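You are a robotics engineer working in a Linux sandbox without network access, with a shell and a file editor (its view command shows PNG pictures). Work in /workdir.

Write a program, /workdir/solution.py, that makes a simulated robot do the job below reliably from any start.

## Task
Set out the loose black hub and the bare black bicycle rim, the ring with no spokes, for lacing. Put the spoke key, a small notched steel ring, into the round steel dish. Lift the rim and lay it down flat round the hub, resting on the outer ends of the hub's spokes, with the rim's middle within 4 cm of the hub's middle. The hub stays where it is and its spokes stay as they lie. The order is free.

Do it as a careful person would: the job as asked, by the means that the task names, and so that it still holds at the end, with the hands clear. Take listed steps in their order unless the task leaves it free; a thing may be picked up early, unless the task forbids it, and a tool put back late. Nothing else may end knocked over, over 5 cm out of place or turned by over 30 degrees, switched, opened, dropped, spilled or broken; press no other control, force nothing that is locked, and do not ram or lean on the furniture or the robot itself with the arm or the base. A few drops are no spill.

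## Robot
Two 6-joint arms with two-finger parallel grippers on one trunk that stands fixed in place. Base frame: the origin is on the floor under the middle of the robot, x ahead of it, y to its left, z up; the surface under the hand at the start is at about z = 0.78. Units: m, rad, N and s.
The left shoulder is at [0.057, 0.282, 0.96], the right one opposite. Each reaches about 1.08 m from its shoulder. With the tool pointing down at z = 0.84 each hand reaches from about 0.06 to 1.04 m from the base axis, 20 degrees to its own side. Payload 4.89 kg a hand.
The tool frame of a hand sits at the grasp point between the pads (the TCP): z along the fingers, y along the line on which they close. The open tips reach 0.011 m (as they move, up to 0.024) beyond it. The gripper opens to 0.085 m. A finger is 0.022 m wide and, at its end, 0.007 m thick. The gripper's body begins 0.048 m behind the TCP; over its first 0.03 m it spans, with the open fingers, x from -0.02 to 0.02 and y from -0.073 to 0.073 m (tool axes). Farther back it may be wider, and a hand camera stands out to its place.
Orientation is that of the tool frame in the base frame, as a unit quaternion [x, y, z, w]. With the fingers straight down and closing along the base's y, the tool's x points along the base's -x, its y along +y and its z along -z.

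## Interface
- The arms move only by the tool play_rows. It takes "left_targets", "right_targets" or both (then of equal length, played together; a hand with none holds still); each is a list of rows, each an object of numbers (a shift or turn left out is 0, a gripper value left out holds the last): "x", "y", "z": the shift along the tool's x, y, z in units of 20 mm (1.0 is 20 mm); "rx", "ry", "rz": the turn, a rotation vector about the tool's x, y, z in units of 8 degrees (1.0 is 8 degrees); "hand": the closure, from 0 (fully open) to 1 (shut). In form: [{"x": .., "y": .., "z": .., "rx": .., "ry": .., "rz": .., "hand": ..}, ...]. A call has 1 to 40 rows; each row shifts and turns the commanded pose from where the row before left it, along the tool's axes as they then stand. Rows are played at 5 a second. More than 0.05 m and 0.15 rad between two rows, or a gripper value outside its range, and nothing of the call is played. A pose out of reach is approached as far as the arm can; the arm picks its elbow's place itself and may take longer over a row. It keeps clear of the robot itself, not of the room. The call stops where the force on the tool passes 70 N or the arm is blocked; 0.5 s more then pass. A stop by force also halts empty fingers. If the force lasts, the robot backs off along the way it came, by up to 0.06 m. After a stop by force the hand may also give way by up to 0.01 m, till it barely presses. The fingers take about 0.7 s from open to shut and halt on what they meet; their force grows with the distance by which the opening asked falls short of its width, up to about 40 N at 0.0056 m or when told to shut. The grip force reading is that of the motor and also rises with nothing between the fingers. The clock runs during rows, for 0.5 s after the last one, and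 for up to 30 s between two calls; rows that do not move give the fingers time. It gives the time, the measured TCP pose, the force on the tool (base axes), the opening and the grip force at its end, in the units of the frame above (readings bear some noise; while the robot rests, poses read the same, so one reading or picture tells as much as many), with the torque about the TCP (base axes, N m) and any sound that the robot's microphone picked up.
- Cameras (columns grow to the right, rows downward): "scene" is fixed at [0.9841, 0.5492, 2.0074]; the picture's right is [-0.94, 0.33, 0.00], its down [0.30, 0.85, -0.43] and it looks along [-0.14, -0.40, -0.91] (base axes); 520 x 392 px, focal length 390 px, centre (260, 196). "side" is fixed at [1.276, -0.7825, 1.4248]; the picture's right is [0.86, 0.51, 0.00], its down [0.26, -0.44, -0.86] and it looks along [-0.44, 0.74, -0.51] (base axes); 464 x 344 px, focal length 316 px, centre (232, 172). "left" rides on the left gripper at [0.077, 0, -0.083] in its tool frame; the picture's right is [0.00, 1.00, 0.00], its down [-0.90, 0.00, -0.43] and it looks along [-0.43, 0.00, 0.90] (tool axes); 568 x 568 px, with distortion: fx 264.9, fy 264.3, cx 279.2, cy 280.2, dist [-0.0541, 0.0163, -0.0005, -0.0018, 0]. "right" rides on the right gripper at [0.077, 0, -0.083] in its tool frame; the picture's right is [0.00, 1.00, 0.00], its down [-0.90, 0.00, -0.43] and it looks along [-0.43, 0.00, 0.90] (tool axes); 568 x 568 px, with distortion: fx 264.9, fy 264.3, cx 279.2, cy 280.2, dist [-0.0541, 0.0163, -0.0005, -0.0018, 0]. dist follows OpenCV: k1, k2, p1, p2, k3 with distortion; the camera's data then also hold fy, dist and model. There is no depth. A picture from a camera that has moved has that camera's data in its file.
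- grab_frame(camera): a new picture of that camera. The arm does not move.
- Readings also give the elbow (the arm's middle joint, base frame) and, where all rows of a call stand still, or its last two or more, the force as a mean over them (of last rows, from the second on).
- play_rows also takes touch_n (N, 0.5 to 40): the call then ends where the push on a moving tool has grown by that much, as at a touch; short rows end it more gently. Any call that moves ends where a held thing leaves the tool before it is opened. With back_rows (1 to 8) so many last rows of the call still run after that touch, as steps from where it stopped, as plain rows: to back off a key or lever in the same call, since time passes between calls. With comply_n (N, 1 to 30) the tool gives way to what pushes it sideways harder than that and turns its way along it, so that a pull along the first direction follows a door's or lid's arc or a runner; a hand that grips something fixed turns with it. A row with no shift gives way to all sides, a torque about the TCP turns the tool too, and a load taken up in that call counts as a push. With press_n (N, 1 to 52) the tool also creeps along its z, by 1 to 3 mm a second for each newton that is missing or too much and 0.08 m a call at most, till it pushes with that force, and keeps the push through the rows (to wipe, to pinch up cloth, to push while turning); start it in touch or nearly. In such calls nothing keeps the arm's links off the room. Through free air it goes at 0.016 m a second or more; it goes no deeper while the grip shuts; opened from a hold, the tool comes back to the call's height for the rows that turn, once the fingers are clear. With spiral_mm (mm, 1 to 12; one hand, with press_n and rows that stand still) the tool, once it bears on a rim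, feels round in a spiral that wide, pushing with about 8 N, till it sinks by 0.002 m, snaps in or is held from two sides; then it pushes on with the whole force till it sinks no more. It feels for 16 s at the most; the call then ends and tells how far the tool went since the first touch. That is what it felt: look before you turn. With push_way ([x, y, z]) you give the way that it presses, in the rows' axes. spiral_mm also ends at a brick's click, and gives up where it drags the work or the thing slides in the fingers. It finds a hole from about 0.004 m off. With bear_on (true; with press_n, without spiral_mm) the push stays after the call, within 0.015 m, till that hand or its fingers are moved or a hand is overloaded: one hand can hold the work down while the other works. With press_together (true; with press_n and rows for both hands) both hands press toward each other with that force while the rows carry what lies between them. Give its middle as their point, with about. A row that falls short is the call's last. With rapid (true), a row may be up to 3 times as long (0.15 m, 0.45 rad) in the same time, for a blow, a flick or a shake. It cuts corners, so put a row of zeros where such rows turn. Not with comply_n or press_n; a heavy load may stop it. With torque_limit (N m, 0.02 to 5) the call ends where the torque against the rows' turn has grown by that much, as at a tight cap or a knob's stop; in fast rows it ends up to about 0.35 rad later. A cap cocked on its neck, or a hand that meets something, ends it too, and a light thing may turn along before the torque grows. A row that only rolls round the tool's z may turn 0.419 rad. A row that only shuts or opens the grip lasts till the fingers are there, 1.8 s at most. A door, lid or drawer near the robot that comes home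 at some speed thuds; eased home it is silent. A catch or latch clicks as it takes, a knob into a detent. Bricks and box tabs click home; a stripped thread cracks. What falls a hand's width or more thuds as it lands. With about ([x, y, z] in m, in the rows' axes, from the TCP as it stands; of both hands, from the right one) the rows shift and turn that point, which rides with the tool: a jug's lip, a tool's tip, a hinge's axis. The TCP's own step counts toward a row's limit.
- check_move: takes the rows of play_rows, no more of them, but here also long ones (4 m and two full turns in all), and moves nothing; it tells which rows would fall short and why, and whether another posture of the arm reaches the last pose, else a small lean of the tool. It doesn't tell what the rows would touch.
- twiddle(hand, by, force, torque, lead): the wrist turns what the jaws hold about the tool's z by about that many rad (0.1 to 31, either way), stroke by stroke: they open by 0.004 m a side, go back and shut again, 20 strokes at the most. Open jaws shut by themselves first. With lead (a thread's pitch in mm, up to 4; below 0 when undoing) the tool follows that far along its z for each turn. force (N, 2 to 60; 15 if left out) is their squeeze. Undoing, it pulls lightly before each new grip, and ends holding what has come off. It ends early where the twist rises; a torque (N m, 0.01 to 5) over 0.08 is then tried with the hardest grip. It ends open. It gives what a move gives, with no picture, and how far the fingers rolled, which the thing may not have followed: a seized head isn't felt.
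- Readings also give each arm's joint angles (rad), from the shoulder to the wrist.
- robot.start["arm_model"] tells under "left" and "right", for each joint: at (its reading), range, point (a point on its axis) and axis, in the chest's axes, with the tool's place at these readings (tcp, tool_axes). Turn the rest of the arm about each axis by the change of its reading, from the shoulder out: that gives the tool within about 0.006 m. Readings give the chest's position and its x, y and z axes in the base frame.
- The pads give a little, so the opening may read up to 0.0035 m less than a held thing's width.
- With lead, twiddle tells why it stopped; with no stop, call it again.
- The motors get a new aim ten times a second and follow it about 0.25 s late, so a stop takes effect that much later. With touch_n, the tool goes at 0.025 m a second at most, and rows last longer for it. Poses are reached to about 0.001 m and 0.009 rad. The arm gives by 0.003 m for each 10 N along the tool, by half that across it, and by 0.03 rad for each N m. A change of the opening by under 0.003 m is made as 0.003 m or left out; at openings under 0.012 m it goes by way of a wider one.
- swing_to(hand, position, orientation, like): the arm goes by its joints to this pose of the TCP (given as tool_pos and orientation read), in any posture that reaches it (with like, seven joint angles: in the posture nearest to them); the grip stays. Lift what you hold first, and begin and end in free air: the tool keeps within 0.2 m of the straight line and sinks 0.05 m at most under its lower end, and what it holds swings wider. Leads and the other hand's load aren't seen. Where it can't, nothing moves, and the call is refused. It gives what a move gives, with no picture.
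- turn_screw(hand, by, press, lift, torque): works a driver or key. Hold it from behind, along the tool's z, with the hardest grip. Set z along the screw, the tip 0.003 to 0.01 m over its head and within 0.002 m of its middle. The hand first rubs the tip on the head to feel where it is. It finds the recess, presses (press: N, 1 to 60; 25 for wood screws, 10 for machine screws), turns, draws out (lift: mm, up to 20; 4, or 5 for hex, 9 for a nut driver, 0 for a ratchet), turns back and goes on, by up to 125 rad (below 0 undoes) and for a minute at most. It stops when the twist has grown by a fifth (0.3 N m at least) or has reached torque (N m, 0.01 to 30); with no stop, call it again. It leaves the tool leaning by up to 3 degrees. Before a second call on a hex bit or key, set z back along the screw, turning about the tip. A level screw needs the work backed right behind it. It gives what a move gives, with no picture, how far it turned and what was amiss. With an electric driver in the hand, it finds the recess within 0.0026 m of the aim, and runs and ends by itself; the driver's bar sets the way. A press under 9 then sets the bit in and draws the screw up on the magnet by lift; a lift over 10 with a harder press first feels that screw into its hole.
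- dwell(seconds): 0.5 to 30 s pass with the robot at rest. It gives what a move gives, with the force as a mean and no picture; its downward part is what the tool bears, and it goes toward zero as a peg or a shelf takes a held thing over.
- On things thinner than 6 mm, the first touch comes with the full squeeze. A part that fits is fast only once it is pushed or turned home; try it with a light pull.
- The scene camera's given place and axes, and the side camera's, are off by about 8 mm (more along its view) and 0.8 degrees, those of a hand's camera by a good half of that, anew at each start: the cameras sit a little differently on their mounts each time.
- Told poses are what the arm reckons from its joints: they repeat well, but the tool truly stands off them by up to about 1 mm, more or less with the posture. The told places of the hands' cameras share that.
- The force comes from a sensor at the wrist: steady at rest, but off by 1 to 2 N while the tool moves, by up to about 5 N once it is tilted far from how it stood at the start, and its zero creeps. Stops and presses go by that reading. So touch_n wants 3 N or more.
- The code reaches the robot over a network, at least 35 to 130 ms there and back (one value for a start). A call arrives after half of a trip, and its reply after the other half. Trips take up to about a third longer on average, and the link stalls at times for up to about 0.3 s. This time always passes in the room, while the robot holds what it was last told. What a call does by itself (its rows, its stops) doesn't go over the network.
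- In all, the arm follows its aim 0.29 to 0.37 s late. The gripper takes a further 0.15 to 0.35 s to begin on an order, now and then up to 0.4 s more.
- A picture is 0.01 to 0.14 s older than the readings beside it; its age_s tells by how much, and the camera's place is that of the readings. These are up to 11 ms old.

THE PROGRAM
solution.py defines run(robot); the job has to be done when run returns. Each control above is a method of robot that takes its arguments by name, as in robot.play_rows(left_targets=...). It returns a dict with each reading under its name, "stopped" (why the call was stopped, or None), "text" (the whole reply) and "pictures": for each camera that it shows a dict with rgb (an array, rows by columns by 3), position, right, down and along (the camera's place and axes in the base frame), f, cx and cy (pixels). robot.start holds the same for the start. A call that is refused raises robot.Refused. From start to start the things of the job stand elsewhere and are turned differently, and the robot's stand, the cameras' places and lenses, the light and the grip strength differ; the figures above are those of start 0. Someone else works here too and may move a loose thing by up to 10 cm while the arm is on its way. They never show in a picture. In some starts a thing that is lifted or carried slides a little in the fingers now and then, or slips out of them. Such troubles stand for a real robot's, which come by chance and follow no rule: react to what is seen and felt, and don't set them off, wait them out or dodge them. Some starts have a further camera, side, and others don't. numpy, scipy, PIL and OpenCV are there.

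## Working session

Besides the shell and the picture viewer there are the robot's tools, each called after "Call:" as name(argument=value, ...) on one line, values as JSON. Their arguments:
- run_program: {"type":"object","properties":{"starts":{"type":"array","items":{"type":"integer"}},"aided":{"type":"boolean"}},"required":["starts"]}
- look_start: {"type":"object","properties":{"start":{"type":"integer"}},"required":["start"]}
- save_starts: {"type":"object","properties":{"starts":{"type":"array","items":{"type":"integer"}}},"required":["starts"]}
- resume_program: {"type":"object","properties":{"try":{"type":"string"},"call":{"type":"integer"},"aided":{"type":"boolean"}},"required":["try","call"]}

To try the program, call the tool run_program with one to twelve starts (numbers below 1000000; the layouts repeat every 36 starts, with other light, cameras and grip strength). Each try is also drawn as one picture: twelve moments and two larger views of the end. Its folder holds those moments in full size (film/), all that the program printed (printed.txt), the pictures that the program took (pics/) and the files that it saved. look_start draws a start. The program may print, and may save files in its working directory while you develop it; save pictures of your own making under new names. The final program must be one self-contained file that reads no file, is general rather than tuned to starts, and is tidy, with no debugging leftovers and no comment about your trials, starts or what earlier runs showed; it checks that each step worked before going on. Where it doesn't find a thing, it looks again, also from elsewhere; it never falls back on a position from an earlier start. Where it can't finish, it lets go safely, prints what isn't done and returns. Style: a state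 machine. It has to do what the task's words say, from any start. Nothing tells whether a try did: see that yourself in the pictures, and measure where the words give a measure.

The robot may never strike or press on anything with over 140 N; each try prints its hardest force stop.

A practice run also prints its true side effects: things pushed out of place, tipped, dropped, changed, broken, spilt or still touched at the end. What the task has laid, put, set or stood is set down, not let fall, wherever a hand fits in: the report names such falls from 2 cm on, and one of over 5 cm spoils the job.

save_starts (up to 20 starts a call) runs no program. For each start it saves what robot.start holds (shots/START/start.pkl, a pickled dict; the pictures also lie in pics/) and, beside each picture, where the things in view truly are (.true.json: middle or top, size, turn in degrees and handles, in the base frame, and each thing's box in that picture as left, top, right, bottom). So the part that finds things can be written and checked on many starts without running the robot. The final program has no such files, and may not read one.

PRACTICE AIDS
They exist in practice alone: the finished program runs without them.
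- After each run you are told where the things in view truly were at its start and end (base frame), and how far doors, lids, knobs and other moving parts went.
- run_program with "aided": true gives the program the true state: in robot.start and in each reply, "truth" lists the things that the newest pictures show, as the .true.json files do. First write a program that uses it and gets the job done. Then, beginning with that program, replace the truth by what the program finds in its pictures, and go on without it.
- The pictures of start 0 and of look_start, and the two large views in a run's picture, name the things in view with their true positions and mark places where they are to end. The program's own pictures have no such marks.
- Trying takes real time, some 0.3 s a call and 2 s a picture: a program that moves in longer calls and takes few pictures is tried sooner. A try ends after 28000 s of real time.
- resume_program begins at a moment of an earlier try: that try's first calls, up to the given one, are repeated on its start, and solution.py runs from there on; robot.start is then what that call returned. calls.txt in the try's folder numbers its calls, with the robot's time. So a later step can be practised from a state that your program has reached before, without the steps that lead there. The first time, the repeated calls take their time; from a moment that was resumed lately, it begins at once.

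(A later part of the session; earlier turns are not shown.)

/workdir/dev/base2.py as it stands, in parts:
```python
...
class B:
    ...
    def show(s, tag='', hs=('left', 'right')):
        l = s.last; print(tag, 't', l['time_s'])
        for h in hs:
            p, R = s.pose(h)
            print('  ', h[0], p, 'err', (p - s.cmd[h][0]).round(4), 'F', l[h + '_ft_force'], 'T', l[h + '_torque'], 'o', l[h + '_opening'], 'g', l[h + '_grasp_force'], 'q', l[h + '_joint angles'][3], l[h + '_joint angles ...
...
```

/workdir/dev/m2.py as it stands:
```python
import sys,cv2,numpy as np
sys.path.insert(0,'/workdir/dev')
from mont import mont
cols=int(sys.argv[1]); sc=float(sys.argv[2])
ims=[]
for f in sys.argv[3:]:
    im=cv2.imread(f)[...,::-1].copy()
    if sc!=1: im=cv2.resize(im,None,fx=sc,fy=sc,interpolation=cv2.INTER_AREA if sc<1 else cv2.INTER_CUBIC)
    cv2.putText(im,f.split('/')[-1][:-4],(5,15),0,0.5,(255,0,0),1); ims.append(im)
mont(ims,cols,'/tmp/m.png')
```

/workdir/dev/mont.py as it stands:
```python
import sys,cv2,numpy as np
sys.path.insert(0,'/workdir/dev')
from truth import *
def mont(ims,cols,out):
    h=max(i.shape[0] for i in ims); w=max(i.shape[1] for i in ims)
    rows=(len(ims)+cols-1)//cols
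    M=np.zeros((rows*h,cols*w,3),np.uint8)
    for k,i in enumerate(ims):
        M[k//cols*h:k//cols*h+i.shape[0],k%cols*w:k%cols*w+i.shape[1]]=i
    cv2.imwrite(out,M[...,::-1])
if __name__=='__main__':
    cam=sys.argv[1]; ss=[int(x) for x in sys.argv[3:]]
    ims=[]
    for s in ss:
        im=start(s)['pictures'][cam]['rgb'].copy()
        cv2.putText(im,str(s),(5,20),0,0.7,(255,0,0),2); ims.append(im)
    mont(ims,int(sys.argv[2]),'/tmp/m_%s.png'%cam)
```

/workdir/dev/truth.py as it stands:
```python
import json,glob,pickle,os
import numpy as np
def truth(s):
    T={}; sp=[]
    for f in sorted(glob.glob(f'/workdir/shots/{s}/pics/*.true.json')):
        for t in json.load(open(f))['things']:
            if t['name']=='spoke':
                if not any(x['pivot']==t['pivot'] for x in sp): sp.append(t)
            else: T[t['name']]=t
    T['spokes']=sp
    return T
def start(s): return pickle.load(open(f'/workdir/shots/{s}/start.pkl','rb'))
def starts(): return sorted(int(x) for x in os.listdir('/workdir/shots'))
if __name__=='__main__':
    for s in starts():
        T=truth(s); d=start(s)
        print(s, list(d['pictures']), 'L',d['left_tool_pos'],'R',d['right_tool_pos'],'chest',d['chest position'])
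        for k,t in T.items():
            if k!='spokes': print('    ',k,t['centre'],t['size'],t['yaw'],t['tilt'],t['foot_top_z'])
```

```bash
cd /workdir && cat runs/005_start12/solution.py | sed -n 52,200p; ls runs/005_start12/pics; cat runs/005_start12/log.txt
```

```text
J=[0,1,3,4,5,6]
def rod2(a,t):
    K=np.array([[0,-a[2],a[1]],[a[2],0,-a[0]],[-a[1],a[0],0]]); return np.eye(3)+np.sin(t)*K+(1-np.cos(t))*K@K
class Kin:
    def __init__(s,st,h):
        m=st['arm_model'][h]; c=np.array(st['chest position'])
        s.q0=np.array(m['at'])[J]; s.P=np.array(m['point'])[J]+c; A=np.array(m['axis'])[J]; s.A=A/np.linalg.norm(A,axis=1)[:,None]
        s.tcp=np.array(m['tcp'])+c; s.R=np.array(m['tool_axes']).T; s.rng=np.array(m['range'])[J]
    def fk(s,q):
        R=np.eye(3); t=np.zeros(3); P=[];A=[]
        for i in range(6):
            P.append(R@s.P[i]+t); A.append(R@s.A[i])
            Q=rod2(s.A[i],q[i]-s.q0[i]); t=t+R@(s.P[i]-Q@s.P[i]); R=R@Q
        return R@s.tcp+t,R@s.R,np.array(P),np.array(A)
    def ik(s,p,R,q=None,it=40):
        q=s.q0.copy() if q is None else q.copy()
        for k in range(it):
            t,Q,P,A=s.fk(q); e=np.r_[p-t,0.3*Rot.from_matrix(R@Q.T).as_rotvec()]
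            if np.linalg.norm(e)<2e-4: return q
            Jm=np.vstack([np.cross(A,t-P).T,0.3*A.T])
            d=Jm.T@np.linalg.solve(Jm@Jm.T+1e-4*np.eye(6),e); d*=min(1,0.4/np.abs(d).max()); q+=d
            q[2]=max(q[2],0.03)
        return None
import sys
def run(robot):
    sys.stdout = open('log.txt', 'w')
    try: run2(robot)
    finally: sys.stdout.close(); sys.stdout = sys.__stdout__
def run2(robot):
    b = B(robot); H = ('left', 'right'); r = np.radians
    T = {}; frames = []
    def look(*cams, tag=''):
        for c in cams:
            f = robot.grab_frame(camera=c)
            frames.append((tag, c, f['pictures'][c], [t for t in f['truth'] if t['name'] != 'spoke'], dict(b.last, truth=None)))
            note(f)
    def note(f):
        for t in f['truth']:
            n = t['name']
            if n == 'spoke': continue
            c = np.array(t['centre'])
            if n in T and np.linalg.norm(T[n] - c) > 0.0025: print('   MOVED', b.last['time_s'], n, T[n], '->', c, 'tilt', t['tilt'], 'yaw', t['yaw'])
            T[n] = c
    note(robot.start)
    def cam_at(target, yaw, z):
        R = down(yaw); return np.r_[target, z] - R[:, 0] * 0.077 * 0.3, R
    b.go({'left': cam_at([0.48, 0.33], r(-60), 0.98), 'right': cam_at([0.48, -0.22], r(-60), 0.98)}); look(*H, tag='c0')
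    b.go({'left': cam_at([0.48, 0.33], r(30), 1.05), 'right': cam_at([0.48, -0.22], r(30), 1.05)}); look(*H, tag='c1')
    b.go({'left': cam_at([0.48, 0.33], r(120), 1.0), 'right': cam_at([0.48, -0.22], r(120), 1.0)}); look(*H, tag='c2')
    b.go({'left': ([0.55, 0.30, 1.15], down(0)), 'right': ([0.5, -0.2, 1.15], down(0))}); look(*H, 'scene', tag='survey')
    b.go({'left': ([0.85, 0.30, 1.2], rod([0, 1, 0], -r(22)) @ down(0))}); look('left', tag='rimview')
    hub = T['spoked rear hub']
    b.go({'left': ([hub[0] + 0.09, hub[1], 1.0], down(0))}); look('left', tag='hubview')
    b.go({'left': ([0.45, 0.6, 1.1], down(0))})
    h = 'right'
    for attempt in range(3):
        for z in (0.95, 0.86, 0.86):
            key = T['spoke key'].copy(); hub = T['spoked rear hub']; dish = T['steel parts dish']
            v = (dish - key)[:2]; yaw = np.arctan2(v[1], v[0]) if np.linalg.norm(v) < 0.16 else (-0.35 if np.linalg.norm((key - hub)[:2]) < 0.2 else 0)
            yaw = (yaw + np.pi / 2) % np.pi - np.pi / 2
            b.go({h: ([key[0], key[1], z], down(yaw))}, hand=clos(0.058)); look(h, tag='key%.2f' % z)
            if z < 0.9 and np.linalg.norm(key - T['spoke key']) < 0.003: break
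        b.go({h: ([key[0], key[1], 0.8045], None)}, step=0.005, touch_n=5); look(h, tag='keydown')
        b.grip([h], 1.0); b.show('key shut', [h])
        if np.linalg.norm((key - hub)[:2]) < 0.2:
            b.shift([h], np.array([0, 0, 0.003])); b.shift([h], np.array([-0.025, 0.008, 0]), step=0.01)
        b.go({h: ([*b.cmd[h][0][:2], 0.862], None)}, step=0.02); b.show('key up', [h]); look(h, tag='keyup')
        dish = T['steel parts dish']
        b.go({h: ([dish[0], dish[1], 0.862], None)}, step=0.03); b.show('key over', [h]); look(h, tag='keyover')
        if b.last[h + '_opening'] < 0.03:
            print('LOST KEY'); b.go({h: ([0.5, 0.0, 1.1], down(0))}, hand=0); look(h, 'scene', tag='lost'); continue
        dish = T['steel parts dish']
        b.go({h: ([dish[0], dish[1], 0.862], None)}, step=0.03)
        b.go({h: ([dish[0], dish[1], 0.80], None)}, step=0.004, touch_n=3); b.show('key set', [h])
        b.grip([h], clos(0.055)); b.shift([h], np.array([0, 0, 0.15])); look(h, tag='keydone')
        break
    b.go({'left': ([0.6, 0.45, 1.0], down(r(90))), 'right': ([0.6, -0.15, 1.0], down(r(90)))}, hand=clos(0.045))
    b.go({'left': ([0.7, 0.55, 1.0], rod([0,1,0], -0.5) @ down(r(165))), 'right': ([0.7, -0.1, 1.0], rod([0,1,0], -0.5) @ down(r(150)))}); look('scene', tag='pre')
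    K = {h: Kin(robot.start, h) for h in H}
    for attempt in range(3):
        rim = T['bicycle rim'].copy(); opts = {}
        for h, sg, ths, pits, q6 in (('left', 1, range(86, 100, 2), (0,), 2.8), ('right', -1, range(44, 92, 2), (0, 10, 20), -2.2)):
            q = np.array([-0.3 * sg, 1.2, 0.8, 2.7, 1.5, q6]); opts[h] = []
            for pit in pits:
                for th in ths:
                    g = gpose(rim, sg * r(th), sg * r(45), sg, r(pit), 0.812 + pit * 0.00025)
                    s = K[h].ik(*g, q)
                    if s is not None and s[2] > 0.28: opts[h].append((th, pit, g))
        if not all(opts.values()): print('UNREACHABLE'); break
        a, c = min(((a, c) for a in opts['left'] for c in opts['right']), key=lambda o: abs(178 - o[0][0] - o[1][0]) + 0.3 * o[1][1] + 0.05 * o[0][0])
        print('grips', a[:2], c[:2]); G = {'left': a[2], 'right': c[2]}
        b.go({h: (G[h][0] + [0, 0, 0.06], G[h][1]) for h in H}); b.show('over'); look(*H, 'scene', tag='rimover')
        if np.linalg.norm(rim - T['bicycle rim']) > 0.003: continue
        b.go(G, step=0.006, touch_n=6); b.show('down'); look(*H, tag='rimdown')
        b.grip(H, 1.0); b.show('shut')
        b.shift(H, np.array([0, 0, 0.085]), step=0.012); b.show('lift'); b.rim(); look(*H, tag='rimup')
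        d = T['spoked rear hub'] - rim; d[2] = 0
        b.shift(H, d, step=0.02); b.show('carry'); b.rim(); look(*H, 'scene', tag='rimcarried')
        b.shift(H, np.array([0, 0, -0.07]), step=0.005, touch_n=8); b.show('lower'); b.rim()
        for i in range(4):
            b.shift(H, np.array([0, 0, -0.003]), step=0.002, still=2); b.show('lower')
        b.grip(H, clos(0.04)); b.show('open'); b.rim()
        b.shift(H, np.array([0, 0, 0.15]), step=0.02); look(*H, tag='rimdone')
        break
    hub = T['spoked rear hub']
    b.go({'left': ([0.6, 0.55, 1.1], down(r(90))), 'right': ([0.5, -0.2, 1.1], down(r(90)))}, hand=0)
    b.go({'left': ([hub[0] - 0.02, hub[1], 1.25], rod([0, 1, 0], -r(0)) @ down(0))}); look('left', 'scene', tag='final')
    pickle.dump(frames, open('frames.pkl', 'wb'))
000_left.json
000_left.png
000_right.json
000_right.png
000_scene.json
000_scene.png
000_side.json
000_side.png
002_left.json
002_left.png
003_right.json
003_right.png
006_left.json
006_left.png
007_right.json
007_right.png
009_left.json
009_left.png
010_right.json
010_right.png
013_left.json
013_left.png
014_right.json
014_right.png
015_scene.json
015_scene.png
017_left.json
017_left.png
019_left.json
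019_left.png
023_right.json
023_right.png
025_right.json
025_right.png
028_right.json
028_right.png
034_right.json
034_right.png
036_right.json
036_right.png
039_right.json
039_right.png
040_scene.json
040_scene.png
042_right.json
042_right.png
044_right.json
044_right.png
047_right.json
047_right.png
053_right.json
053_right.png
055_right.json
055_right.png
061_right.json
061_right.png
065_scene.json
065_scene.png
067_left.json
067_left.png
068_right.json
068_right.png
069_scene.json
069_scene.png
071_left.json
071_left.png
072_right.json
072_right.png
076_scene.json
076_scene.png
077_left.json
077_left.png
078_right.json
078_right.png
081_scene.json
081_scene.png
082_left.json
082_left.png
083_right.json
083_right.png
084_scene.json
084_scene.png
086_scene.json
086_scene.png
093_scene.json
093_scene.png
095_left.json
095_left.png
096_right.json
096_right.png
100_left.json
100_left.png
101_scene.json
101_scene.png
   MOVED 28.8 spoke key [0.55  0.186 0.784] -> [0.466 0.194 0.784] tilt 0 yaw -108.0
key shut t 30.9
   r [0.5501 0.1859 0.8054] err [ 0.0001 -0.0001  0.0009] F [0.6, -1.1, 0.8] T [0.18, 0.09, 0.01] o 0.0 g 27.1 q 1.204 1.068
key up t 34.5
   r [0.5251 0.1937 0.8634] err [ 0.0001 -0.0003  0.0014] F [0.8, -0.4, 0.3] T [0.06, 0.1, 0.01] o 0.0 g 27.6 q 1.203 1.096
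key over t 38.0
   r [ 0.3859 -0.1775  0.863 ] err [-0.0011 -0.0005  0.001 ] F [0.4, 0.0, 0.1] T [0.0, 0.06, 0.02] o 0.0 g 27.1 q 2.346 0.651
LOST KEY
key shut t 49.6
   r [0.4656 0.1938 0.8067] err [-0.0004 -0.0002  0.0022] F [0.3, -0.3, -0.4] T [0.04, 0.04, 0.0] o 0.04 g 33.8 q 1.382 1.155
key up t 53.1
   r [0.4407 0.2017 0.864 ] err [-0.0003 -0.0003  0.002 ] F [0.2, -0.5, -1.1] T [0.09, 0.01, -0.03] o 0.04 g 33.7 q 1.368 1.187
   MOVED 53.1 spoke key [0.466 0.194 0.784] -> [0.441 0.201 0.842] tilt 0 yaw -111.0
key over t 56.5
   r [ 0.3864 -0.1774  0.8631] err [-0.0006 -0.0004  0.0011] F [-0.3, 0.1, -0.1] T [0.0, -0.04, 0.0] o 0.04 g 33.4 q 2.342 0.654
   MOVED 56.5 spoke key [0.441 0.201 0.842] -> [ 0.387 -0.178  0.841] tilt 0 yaw -111.0
STOP stopped in row 13 (right hand): the force on the tool changed by as much as was asked; the commanded pose now lies on the row's line, as far along as the tool got
key set t 60.7
   r [ 0.3871 -0.1776  0.8209] err [0. 0. 0.] F [0.1, -0.1, 0.8] T [0.0, -0.01, 0.01] o 0.04 g 33.5 q 2.388 0.653
   MOVED 63.9 spoke key [ 0.387 -0.178  0.841] -> [ 0.387 -0.178  0.798] tilt 0 yaw -111.0
grips (92, 0) (86, 0)
over t 73.7
   l [1.0561 0.5249 0.8722] err [ 0.0003 -0.0009  0.0002] F [2.5, -0.7, -1.3] T [0.06, 0.1, 0.1] o 0.0452 g 0.0 q 0.822 2.899
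   r [ 1.0256 -0.0323  0.8709] err [-0.0009  0.001  -0.0011] F [1.0, -1.1, 1.5] T [0.14, 0.25, 0.11] o 0.0448 g 0.1 q 0.325 -2.862
down t 77.0
   l [1.0566 0.5249 0.8122] err [ 0.0008 -0.0009  0.0002] F [2.8, -1.0, -1.0] T [0.1, 0.15, 0.14] o 0.0452 g 0.1 q 0.813 2.899
   r [ 1.0258 -0.0318  0.8109] err [-0.0007  0.0015 -0.0011] F [0.2, -2.4, 1.2] T [0.28, 0.16, 0.23] o 0.0448 g 0.0 q 0.3 -2.862
   MOVED 77.0 tiny beige leaf [1.02  0.551 0.781] -> [1.303 0.608 0.781] tilt 0 yaw -90.0
   MOVED 77.0 tiny beige leaf [1.303 0.608 0.781] -> [1.02  0.551 0.781] tilt 0 yaw -90.0
   MOVED 77.0 tiny beige leaf [1.02  0.551 0.781] -> [1.303 0.608 0.781] tilt 0 yaw -90.0
shut t 79.0
   l [1.0561 0.5264 0.812 ] err [0.0003 0.0006 0.    ] F [3.0, 4.0, -1.2] T [-0.17, 0.19, -0.48] o 0.0144 g 33.8 q 0.812 2.885
   r [ 1.0266 -0.0336  0.811 ] err [ 0.0001 -0.0003 -0.001 ] F [-0.4, -5.9, 1.5] T [0.4, 0.23, 0.5] o 0.014 g 33.3 q 0.314 -2.869
lift t 81.3
   l [1.0558 0.5236 0.8827] err [ 0.     -0.0022 -0.0143] F [-3.2, -2.1, -22.7] T [-0.84, -0.79, -0.13] o 0.0144 g 34.2 q 0.831 2.913
   r [ 1.0283 -0.0362  0.8923] err [ 0.0018 -0.0029 -0.0047] F [0.7, -9.4, -3.8] T [0.39, 0.0, 0.44] o 0.014 g 34.2 q 0.318 -2.869
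      rim [1.047, 0.243, 0.875] yaw -87.0 tilt 1 [0.85, 0.9]
   MOVED 81.3 bicycle rim [1.046 0.246 0.799] -> [1.047 0.243 0.875] tilt 1 yaw -87.0
carry t 86.5
   l [0.648  0.5701 0.896 ] err [ 0.0012  0.0003 -0.001 ] F [2.7, 1.0, -4.7] T [-0.16, 0.24, -0.49] o 0.014 g 33.4 q 2.262 2.58
   r [0.6185 0.0099 0.8951] err [ 0.001  -0.0008 -0.0019] F [1.9, -3.7, -3.1] T [0.5, 0.25, 0.55] o 0.014 g 33.7 q 1.848 -2.623
      rim [0.638, 0.29, 0.883] yaw -87.0 tilt 0 [0.866, 0.9]
   MOVED 86.5 bicycle rim [1.047 0.243 0.875] -> [0.638 0.289 0.883] tilt 0 yaw -87.0
lower t 90.4
   l [0.6479 0.5699 0.8266] err [ 0.0011  0.0001 -0.0004] F [3.0, 0.2, -5.1] T [-0.01, 0.19, -0.38] o 0.014 g 33.9 q 2.269 2.58
   r [0.6178 0.0096 0.825 ] err [ 0.0003 -0.0011 -0.002 ] F [1.0, -3.3, -3.3] T [0.47, 0.15, 0.5] o 0.014 g 33.4 q 1.854 -2.621
      rim [0.638, 0.289, 0.813] yaw -87.0 tilt 0 [0.796, 0.831]
lower t 92.0
   l [0.6482 0.5701 0.8232] err [ 0.0014  0.0003 -0.0008] F [3.1, 1.3, -5.2] T [-0.06, 0.24, -0.41] o 0.014 g 33.6 q 2.267 2.581
   r [0.6187 0.0098 0.822 ] err [ 0.0012 -0.0009 -0.002 ] F [1.3, -4.2, -2.6] T [0.45, 0.22, 0.54] o 0.014 g 33.8 q 1.852 -2.623
lower t 93.5
   l [0.6483 0.5699 0.8199] err [ 0.0015  0.0001 -0.0011] F [2.4, 1.0, -4.4] T [-0.08, 0.23, -0.46] o 0.014 g 33.5 q 2.265 2.58
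   r [0.6181 0.0097 0.819 ] err [ 0.0006 -0.001  -0.002 ] F [0.4, -2.6, -2.1] T [0.3, 0.2, 0.35] o 0.014 g 33.8 q 1.852 -2.621
lower t 95.0
   l [0.648  0.5698 0.8171] err [ 0.0012 -0.     -0.0009] F [2.8, 1.5, -4.7] T [-0.2, 0.2, -0.6] o 0.014 g 33.9 q 2.267 2.581
   r [0.6185 0.0098 0.8161] err [ 0.001  -0.0009 -0.0019] F [1.2, -4.4, -2.5] T [0.57, 0.27, 0.76] o 0.014 g 33.5 q 1.85 -2.623
lower t 96.5
   l [0.6481 0.57   0.8154] err [0.0013 0.0002 0.0004] F [3.4, 1.1, 1.8] T [-0.1, 0.11, -0.53] o 0.014 g 33.8 q 2.265 2.58
   r [0.6176 0.0099 0.8144] err [ 0.0001 -0.0008 -0.0006] F [2.3, -3.3, 1.8] T [0.42, 0.12, 0.55] o 0.014 g 34.1 q 1.852 -2.621
open t 99.3
   l [0.6481 0.57   0.8156] err [0.0013 0.0002 0.0006] F [2.7, -0.8, -0.9] T [0.08, 0.15, 0.12] o 0.0396 g 0.0 q 2.265 2.576
   r [0.6177 0.0098 0.8145] err [ 0.0002 -0.0009 -0.0005] F [0.2, -1.9, 1.2] T [0.22, 0.17, 0.2] o 0.0404 g 0.1 q 1.854 -2.623
      rim [0.638, 0.289, 0.802] yaw -87.0 tilt 1 [0.783, 0.821]
   MOVED 101.6 bicycle rim [0.638 0.289 0.883] -> [0.638 0.289 0.802] tilt 1 yaw -87.0
```

View /workdir/start0/pics/000_scene.png

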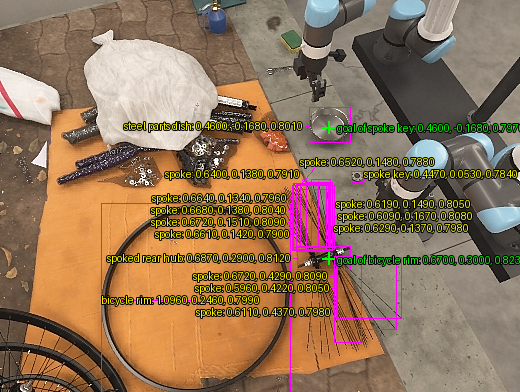

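View /workdir/runs/005_start12/film.png

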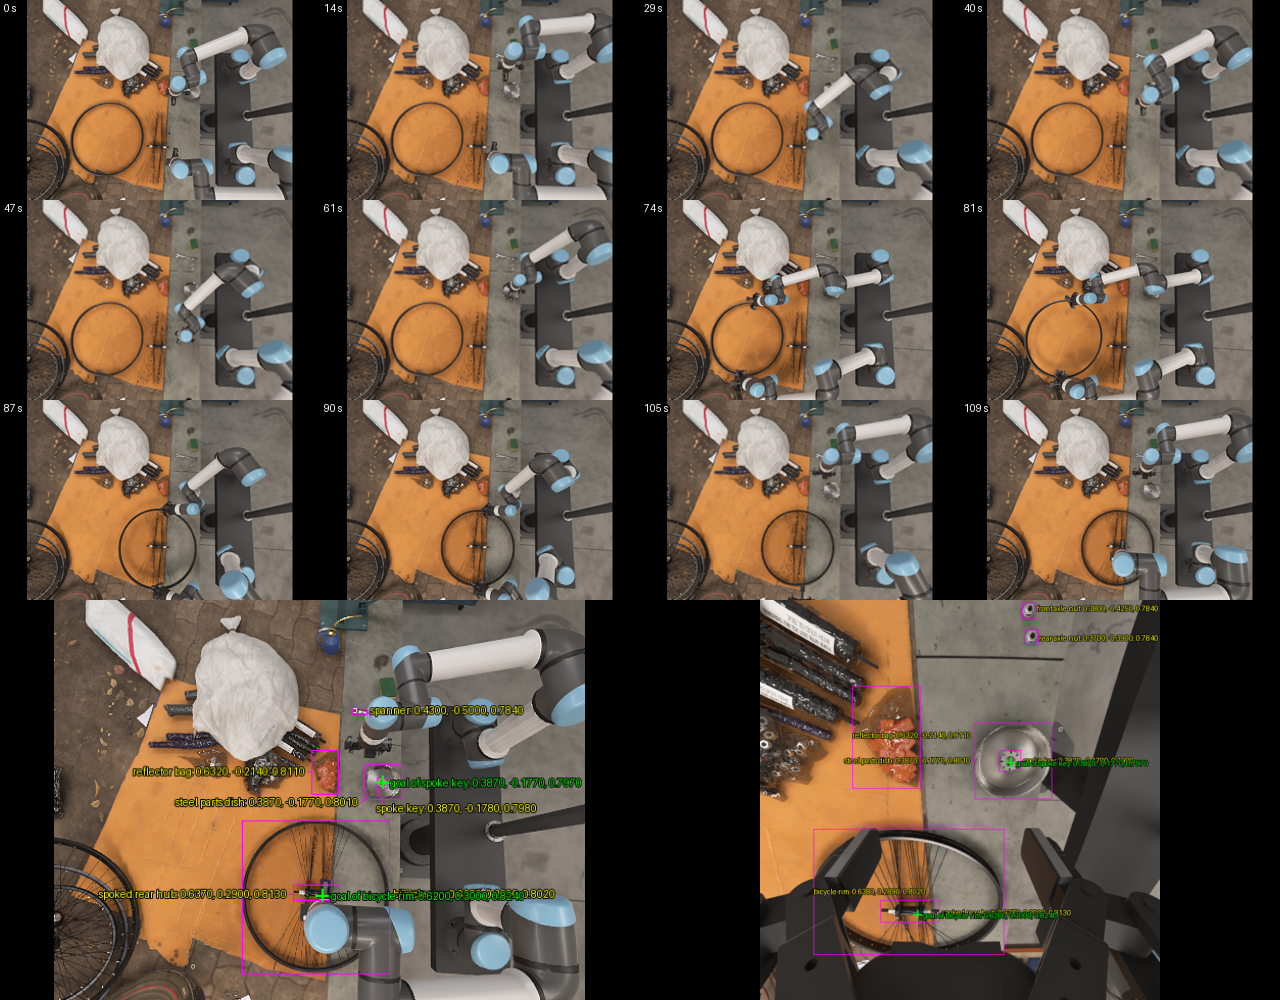

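```bash
cd /workdir && P=runs/005_start12/pics; python3 dev/m2.py 3 0.9 $P/002_left.png $P/003_right.png $P/013_left.png $P/014_right.png $P/017_left.png $P/019_left.png; cat $P/017_left.json
```

```text
{"position": [0.7468, 0.2999, 1.2481], "right": [0.0032, 1.0, 0.0019], "down": [0.6753, -0.0036, 0.7375], "along": [0.7375, -0.001, -0.6753], "f": 264.9, "cx": 279.2, "cy": 280.2, "fy": 264.3, "dist": [-0.0541, 0.0163, -0.0005, -0.0018, 0], "model": "radial", "age_s": 0.034}
```

View /tmp/m.png

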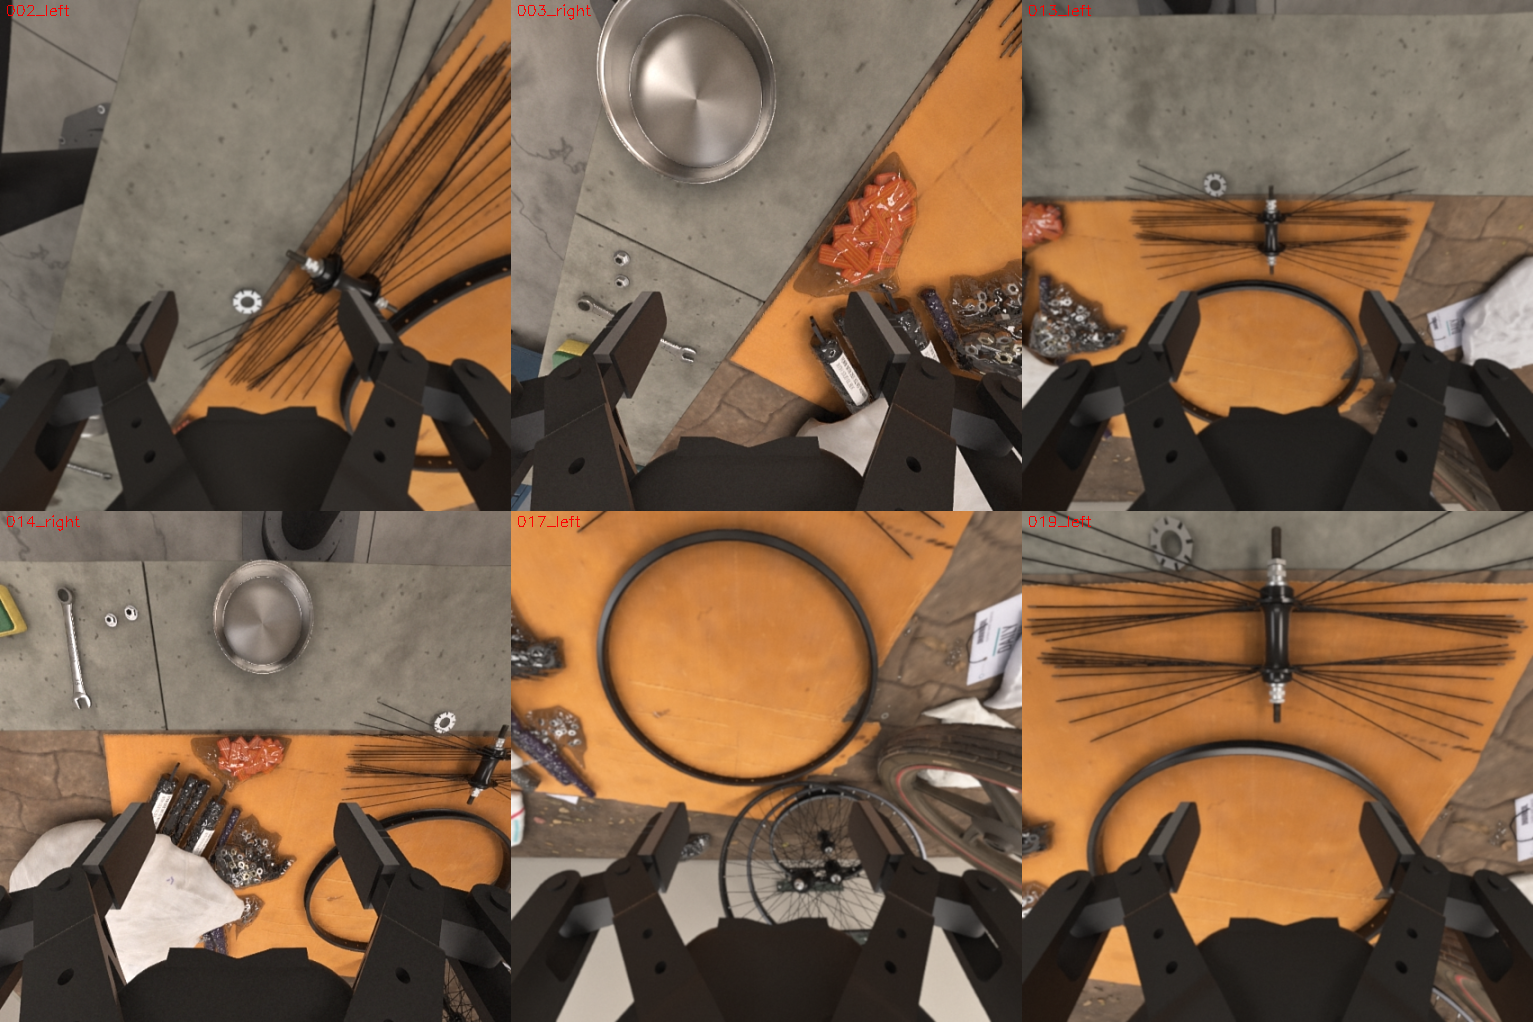

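```bash
cd /workdir && python3 -c "
import sys; sys.path.insert(0,'dev')
from truth import *
import numpy as np
np.set_printoptions(precision=3,suppress=True,linewidth=150)
d=start(0); print(d.keys())
m=d['arm_model']['right']
for k,v in m.items(): print(k, np.array(v).round(3).tolist() if not isinstance(v,str) else v)
T=truth(0)
for k,t in T.items():
    if k!='spokes' and ('wheel' in k or 'bag' in k or 'hub' in k or 'rim' in k or 'sack' in k): print(k,t['centre'],t.get('size'),t.get('yaw'),t.get('tilt'),t.get('foot_top_z'))
for s in range(36):
    T=truth(s); h=np.array(T['spoked rear hub']['centre']); 
    k=np.array(T['spoke key']['centre']) if 'spoke key' in T else h*np.nan; di=np.array(T['steel parts dish']['centre']) if 'steel parts dish' in T else h*np.nan
    print(s,h[:2],'key-hub',(k-h)[:2],'dish-hub',(di-h)[:2], 'k-d %.2f'%np.linalg.norm((k-di)[:2]))
"; cat runs/007_start2/log.txt runs/007_start2/printed.txt | cut -c1-220; cat runs/007_start5/log.txt | cut -c1-200 | head -30
```

```text
dict_keys(['stopped', 'text', 'time_s', 'left_tool_pos', 'left_orientation', 'left_ft_force', 'left_torque', 'left_opening', 'left_grasp_force', 'left_joint angles', 'left_elbow', 'right_tool_pos', 'right_orientation', 'right_ft_force', 'right_torque', 'right_opening', 'right_grasp_force', 'right_joint angles', 'right_elbow', 'chest position', 'chest axes', 'pictures', 'arm_model'])
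at [0.256, 0.204, 0.0, 1.47, 1.674, 1.572, 0.252]
range [[-2.967, 2.967], [-1.658, 1.955], [0.0, 0.0], [0.035, 2.862], [-1.152, 4.765], [-2.967, 2.967], [-3.054, 3.054]]
point [[0.06, -0.42, 0.0], [0.025, -0.286, 0.0], [0.025, -0.286, 0.0], [0.142, -0.391, 0.416], [0.519, -0.293, 0.376], [0.487, -0.17, 0.376], [0.584, -0.145, 0.276]]
axis [[0.0, 0.0, 1.0], [-0.253, 0.968, 0.0], [0.0, 0.0, 0.0], [-0.253, 0.968, 0.0], [0.253, -0.968, 0.0], [-0.968, -0.253, 0.0], [0.0, -0.001, -1.0]]
key [0.432 0.125 0.784] -32.0 0 z 0.8035 open 0.0415 0.0401 0.8 [0.433, 0.129, 0.806] 14.8
     ([0.434, 0.132, 0.795], 158) [0.4325, 0.1251, 0.8631] 0.0401
Traceback (most recent call last):
  File "solution.py", line 56, in run
    try: run2(robot)
         ~~~~^^^^^^^
  File "solution.py", line 68, in run2
    t = thing(robot.grab_frame(camera=h), 'spoke key') or thing(robot.grab_frame(camera='scene'), 'spoke key'); k2 = np.array(t['centre'])
                                                                                                                              ~^^^^^^^^^^
TypeError: 'NoneType' object is not subscriptable
key [0.407 0.118 0.784] 162.0 0 z 0.8043 open 0.042 0.042 40.1 [0.407, 0.118, 0.843] 13.3
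     ([0.408, 0.118, 0.842], 1) [0.4072, 0.1182, 0.8619] 0.042
key [0.408 0.118 0.784] 162.0 0 z 0.8048 open 0.042 0.042 40.9 [0.407, 0.118, 0.841] 32.0
STOP stopped in row 5 (right hand): the held thing left the tool; the commanded pose is now the measured one
     ([0.406, 0.097, 0.79], 3) [0.407, 0.1182, 0.8627] 0.0308
key [0.404 0.098 0.784] 160.0 0 z 0.805 open 0.042 0.042 40.6 [0.405, 0.098, 0.842] 48.4
     ([0.407, 0.118, 0.842], 0) [0.4067, 0.118, 0.8624] 0.042
key [0.408 0.118 0.784] 159.0 0 z 0.8044 open 0.042 0.042 40.2 [0.407, 0.118, 0.843] 66.7
     ([0.406, 0.119, 0.842], 0) [0.4067, 0.1186, 0.862] 0.042
STOP stopped in row 4 (right hand): the held thing left the tool; the commanded pose is now the measured one
key [0.408 0.115 0.784] 159.0 0 z 0.8044 open 0.042 0.042 40.5 [0.409, 0.115, 0.842] 84.7
     ([0.407, 0.118, 0.842], 0) [0.4067, 0.1181, 0.8623] 0.042
key [0.408 0.118 0.784] 158.0 0 z 0.8042 open 0.042 0.042 40.5 [0.408, 0.117, 0.842] 103.7
STOP stopped in row 4 (right hand): the held thing left the tool; the commanded pose is now the measured one
     ([0.434, 0.039, 0.785], 179) [0.4064, -0.001, 0.862] 0.0228Traceback (most recent call last):
  File "<string>", line 8, in <module>
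    for k,v in m.items(): print(k, np.array(v).round(3).tolist() if not isinstance(v,str) else v)
                                   ~~~~~~~~~~~~~~~~~^^^
numpy._core._exceptions._UFuncOutputCastingError: Cannot cast ufunc 'multiply' output from dtype('float64') to dtype('bool') with casting rule 'same_kind'
```

```bash
cd /workdir && python3 -c "
import sys; sys.path.insert(0,'dev')
from truth import *
import numpy as np
np.set_printoptions(precision=3,suppress=True,linewidth=150)
d=start(0)
m=d['arm_model']['right']
for k,v in m.items():
    if k not in ('at','range','point','axis'): print(k, v)
T=truth(0)
for k,t in T.items():
    if k!='spokes' and ('wheel' in k or 'bag' in k or 'hub' in k or 'rim' in k or 'sack' in k): print(k,t['centre'],t.get('size'),t.get('yaw'),t.get('tilt'),t.get('foot_top_z'))
for s in range(36):
    T=truth(s); h=np.array(T['spoked rear hub']['centre']); 
    k=np.array(T['spoke key']['centre']) if 'spoke key' in T else h*np.nan; di=np.array(T['steel parts dish']['centre']) if 'steel parts dish' in T else h*np.nan
    print(s,h[:2],'k',(k-h)[:2],'d',(di-h)[:2], '%.2f'%np.linalg.norm((k-di)[:2]))
"
```

```text
slides [False, False, False, False, False, False, False]
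tcp [0.5835, -0.145, 0.1335]
tool_axes [[-1.0, -0.0037, 0.0001], [-0.0037, 1.0, -0.0011], [0.0, -0.0011, -1.0]]
bicycle rim [1.096, 0.246, 0.799] [0.574, 0.574, 0.03] -87.0 0 [0.784, 0.814]
spoked rear hub [0.687, 0.29, 0.812] [0.057, 0.056, 0.18] -90.0 90 [0.784, 0.84]
0 [0.687 0.29 ] k [-0.24  -0.237] d [-0.227 -0.458] 0.22
1 [0.637 0.34 ] k [-0.252 -0.406] d [-0.26  -0.553] 0.15
2 [0.637 0.24 ] k [-0.205 -0.115] d [-0.209 -0.52 ] 0.41
3 [0.637 0.24 ] k [-0.149 -0.205] d [-0.192 -0.569] 0.37
4 [0.637 0.34 ] k [-0.202 -0.212] d [-0.275 -0.413] 0.21
5 [0.587 0.29 ] k [-0.18  -0.172] d [-0.203 -0.444] 0.27
6 [0.637 0.29 ] k [-0.208 -0.175] d [-0.201 -0.35 ] 0.18
7 [0.587 0.29 ] k [-0.148 -0.153] d [-0.264 -0.374] 0.25
8 [0.637 0.29 ] k [-0.226 -0.323] d [-0.211 -0.462] 0.14
9 [0.637 0.29 ] k [-0.234  0.005] d [-0.24  -0.383] 0.39
10 [0.587 0.29 ] k [-0.206 -0.318] d [-0.193 -0.485] 0.17
11 [0.637 0.34 ] k [-0.178 -0.063] d [-0.198 -0.448] 0.39
12 [0.637 0.29 ] k [-0.087 -0.104] d [-0.25  -0.467] 0.40
13 [0.687 0.34 ] k [-0.311 -0.202] d [-0.265 -0.535] 0.34
14 [0.687 0.29 ] k [-0.133 -0.214] d [-0.206 -0.367] 0.17
15 [0.687 0.34 ] k [-0.111 -0.439] d [-0.249 -0.475] 0.14
16 [0.587 0.34 ] k [-0.107 -0.536] d [-0.169 -0.374] 0.17
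17 [0.637 0.29 ] k [-0.32 -0.14] d [-0.253 -0.487] 0.35
18 [0.637 0.24 ] k [-0.215 -0.408] d [-0.158 -0.565] 0.17
19 [0.687 0.34 ] k [-0.121 -0.389] d [-0.275 -0.436] 0.16
20 [0.637 0.24 ] k [-0.162 -0.358] d [-0.28  -0.392] 0.12
21 [0.637 0.24 ] k [-0.144 -0.122] d [-0.192 -0.433] 0.31
22 [0.637 0.29 ] k [-0.277 -0.208] d [-0.216 -0.509] 0.31
23 [0.637 0.29 ] k [-0.278 -0.304] d [-0.207 -0.504] 0.21
24 [0.687 0.29 ] k [-0.223 -0.312] d [-0.227 -0.512] 0.20
25 [0.637 0.29 ] k [-0.25  -0.191] d [-0.213 -0.326] 0.14
26 [0.587 0.29 ] k [-0.157 -0.134] d [-0.252 -0.309] 0.20
27 [0.587 0.29 ] k [-0.162 -0.184] d [-0.245 -0.43 ] 0.26
28 [0.637 0.34 ] k [-0.163 -0.146] d [-0.231 -0.423] 0.29
29 [0.587 0.29 ] k [-0.236 -0.273] d [-0.212 -0.555] 0.28
30 [0.687 0.24 ] k [-0.226 -0.279] d [-0.228 -0.485] 0.21
31 [0.637 0.24 ] k [-0.153 -0.236] d [-0.183 -0.49 ] 0.26
32 [0.637 0.34 ] k [-0.181 -0.257] d [-0.153 -0.546] 0.29
33 [0.687 0.34 ] k [-0.227 -0.303] d [-0.207 -0.53 ] 0.23
34 [0.637 0.29 ] k [-0.111 -0.259] d [-0.248 -0.481] 0.26
35 [0.587 0.29 ] k [-0.203 -0.344] d [-0.201 -0.563] 0.22
```

```bash
mkdir -p /workdir/src && cd /workdir && cat > src/view.py <<'EOF'
import itertools

import cv2
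import numpy as np
from scipy.optimize import least_squares
from scipy.spatial.transform import Rotation

UP = np.array([0.0, 0.0, 1.0])
TABLE = 0.78
FULL_OPENING = 0.085


def turn(vector):
    return Rotation.from_rotvec(vector).as_matrix()


def tip_reach(opening):
    """How far the finger tips reach beyond the TCP."""
    return np.interp(opening, [0.02, 0.042, 0.055, 0.068, 0.085], [0.024, 0.0223, 0.02, 0.017, 0.011])


def box(xs, ys, zs):
    return np.array(list(itertools.product(xs, ys, zs)))


class View:
    """A picture of a hand camera, with the gripper masked out."""

    def __init__(self, picture, tool, opening, mount):
        self.rgb = np.asarray(picture['rgb'], np.float32)
        self.told_axes = np.array([picture['right'], picture['down'], picture['along']]).T
        self.told_position = np.array(picture['position'])
        self.focal = np.array([picture['f'], picture.get('fy', picture['f'])])
        self.centre = np.array([picture['cx'], picture['cy']])
        self.dist = np.array(picture.get('dist', np.zeros(5)), float)
        self.remount(mount)
        self.free = self.free_pixels(tool, opening)

    def remount(self, mount):
        """Apply a correction (turn, shift; camera axes) to the camera's told place."""
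        self.axes = self.told_axes @ turn(mount[:3])
        self.position = self.told_position + self.told_axes @ mount[3:]

    def project(self, points):
        local = (points - self.position) @ self.axes
        depth = np.maximum(local[..., 2], 1e-3)
        x, y = (np.clip(local[..., i] / depth, -2.5, 2.5) for i in (0, 1))
        k1, k2, p1, p2, k3 = self.dist
        r2 = x * x + y * y
        gain = 1 + r2 * (k1 + r2 * (k2 + r2 * k3))
        u = x * gain + 2 * p1 * x * y + p2 * (r2 + 2 * x * x)
        v = y * gain + 2 * p2 * x * y + p1 * (r2 + 2 * y * y)
        return np.stack([u, v], -1) * self.focal + self.centre

    def on_plane(self, pixels, z):
        """The points at height z that these pixels show."""
        matrix = np.array([[self.focal[0], 0, self.centre[0]], [0, self.focal[1], self.centre[1]], [0, 0, 1]])
        flat = cv2.undistortPoints(np.reshape(pixels, (-1, 1, 2)).astype(float), matrix, self.dist)[:, 0]
        rays = np.c_[flat, np.ones(len(flat))] @ self.axes.T
        return self.position + rays * (z - self.position[2]) / rays[:, 2:]

    def free_pixels(self, tool, opening):
        position, axes = tool
        half, tip = opening / 2, tip_reach(opening)
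        parts = [box((-0.02, 0.032), (-0.04, 0.04), (-0.07, -0.046))]
        for side in (-1, 1):
            parts.append(box((-0.013, 0.013), (side * (half - 0.002), side * (half + 0.011)), (tip - 0.04, tip + 0.002)))
            parts.append(np.r_[box((-0.02, 0.021), (side * (half - 0.002), side * (half + 0.026)), [tip - 0.036]),
                               box((-0.02, 0.021), (side * 0.003, side * 0.078), [-0.065])])
        hidden = np.zeros(self.rgb.shape[:2], np.uint8)
        for part in parts:
            outline = cv2.convexHull(self.project(position + part @ axes.T).astype(np.int32))
            cv2.fillConvexPoly(hidden, outline, 1)
        hidden = cv2.dilate(np.maximum.accumulate(hidden, 0), np.ones((9, 9), np.uint8))
        return (1 - hidden).astype(np.float32)

    def at_pixels(self, image, pixels):
        """The image's values at a grid of pixels, and which of them show the room."""
        pixels = pixels.astype(np.float32)
        return (cv2.remap(image, pixels, None, cv2.INTER_LINEAR, borderMode=cv2.BORDER_REPLICATE),
                cv2.remap(self.free, pixels, None, cv2.INTER_LINEAR) > 0.99)
EOF
cat > dev/data.py <<'EOF'
import json,glob,pickle,os,sys
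import numpy as np, cv2
from scipy.spatial.transform import Rotation
np.set_printoptions(precision=4, suppress=True, linewidth=170)
def pic(path):
    d=json.load(open(path[:-4]+'.json')); d['rgb']=cv2.imread(path)[...,::-1].copy(); return d
def tool_from_cam(p):
    A=np.array([p['right'],p['down'],p['along']]).T
    return A
def tool_of(p, ref):
    """ref: (picture, tool) of the same hand"""
    p0,(t0,R0)=ref
    A0=tool_from_cam(p0); A=tool_from_cam(p); R=A@A0.T@R0
    return np.array(p['position'])+R@R0.T@(t0-np.array(p0['position'])),R
def reading_tool(rep,h): return np.array(rep[h+'_tool_pos']),Rotation.from_quat(rep[h+'_orientation']).as_matrix()
def mont(ims,cols,out='/tmp/m.png',sc=1):
    ims=[np.clip(i if i.ndim==3 else np.dstack([i]*3),0,255).astype(np.uint8) for i in ims]
    if sc!=1: ims=[cv2.resize(i,None,fx=sc,fy=sc,interpolation=cv2.INTER_AREA if sc<1 else cv2.INTER_CUBIC) for i in ims]
    H=max(i.shape[0] for i in ims)+2; W=max(i.shape[1] for i in ims)+2; rows=-(-len(ims)//cols)
    M=np.full((rows*H,cols*W,3),255,np.uint8)
    for k,i in enumerate(ims): M[k//cols*H:k//cols*H+i.shape[0],k%cols*W:k%cols*W+i.shape[1]]=i
    cv2.imwrite(out,M[...,::-1])
EOF
cat > /tmp/t.py <<'EOF'
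import sys; sys.path[:0]=['/workdir/dev','/workdir/src']
from data import *; from view import *
F=pickle.load(open('/workdir/runs/005_start12/frames.pkl','rb'))
ims=[]
for tag,c,p,tr,last in F:
    if c=='scene': continue
    if (tag,c) in (('c0','left'),('c0','right'),('keydown','right'),('keyover','right'),('rimdown','left'),('rimup','right')):
        v=View(p,reading_tool(last,c),last[c+'_opening'],np.zeros(6))
        im=v.rgb*1.5; cs,_=cv2.findContours(v.free.astype(np.uint8),cv2.RETR_LIST,cv2.CHAIN_APPROX_NONE); cv2.drawContours(im,cs,-1,(0,255,0),1); ims.append(im)
mont(ims,4,sc=0.65)
EOF
python3 /tmp/t.py
```

```text
(no output)
```

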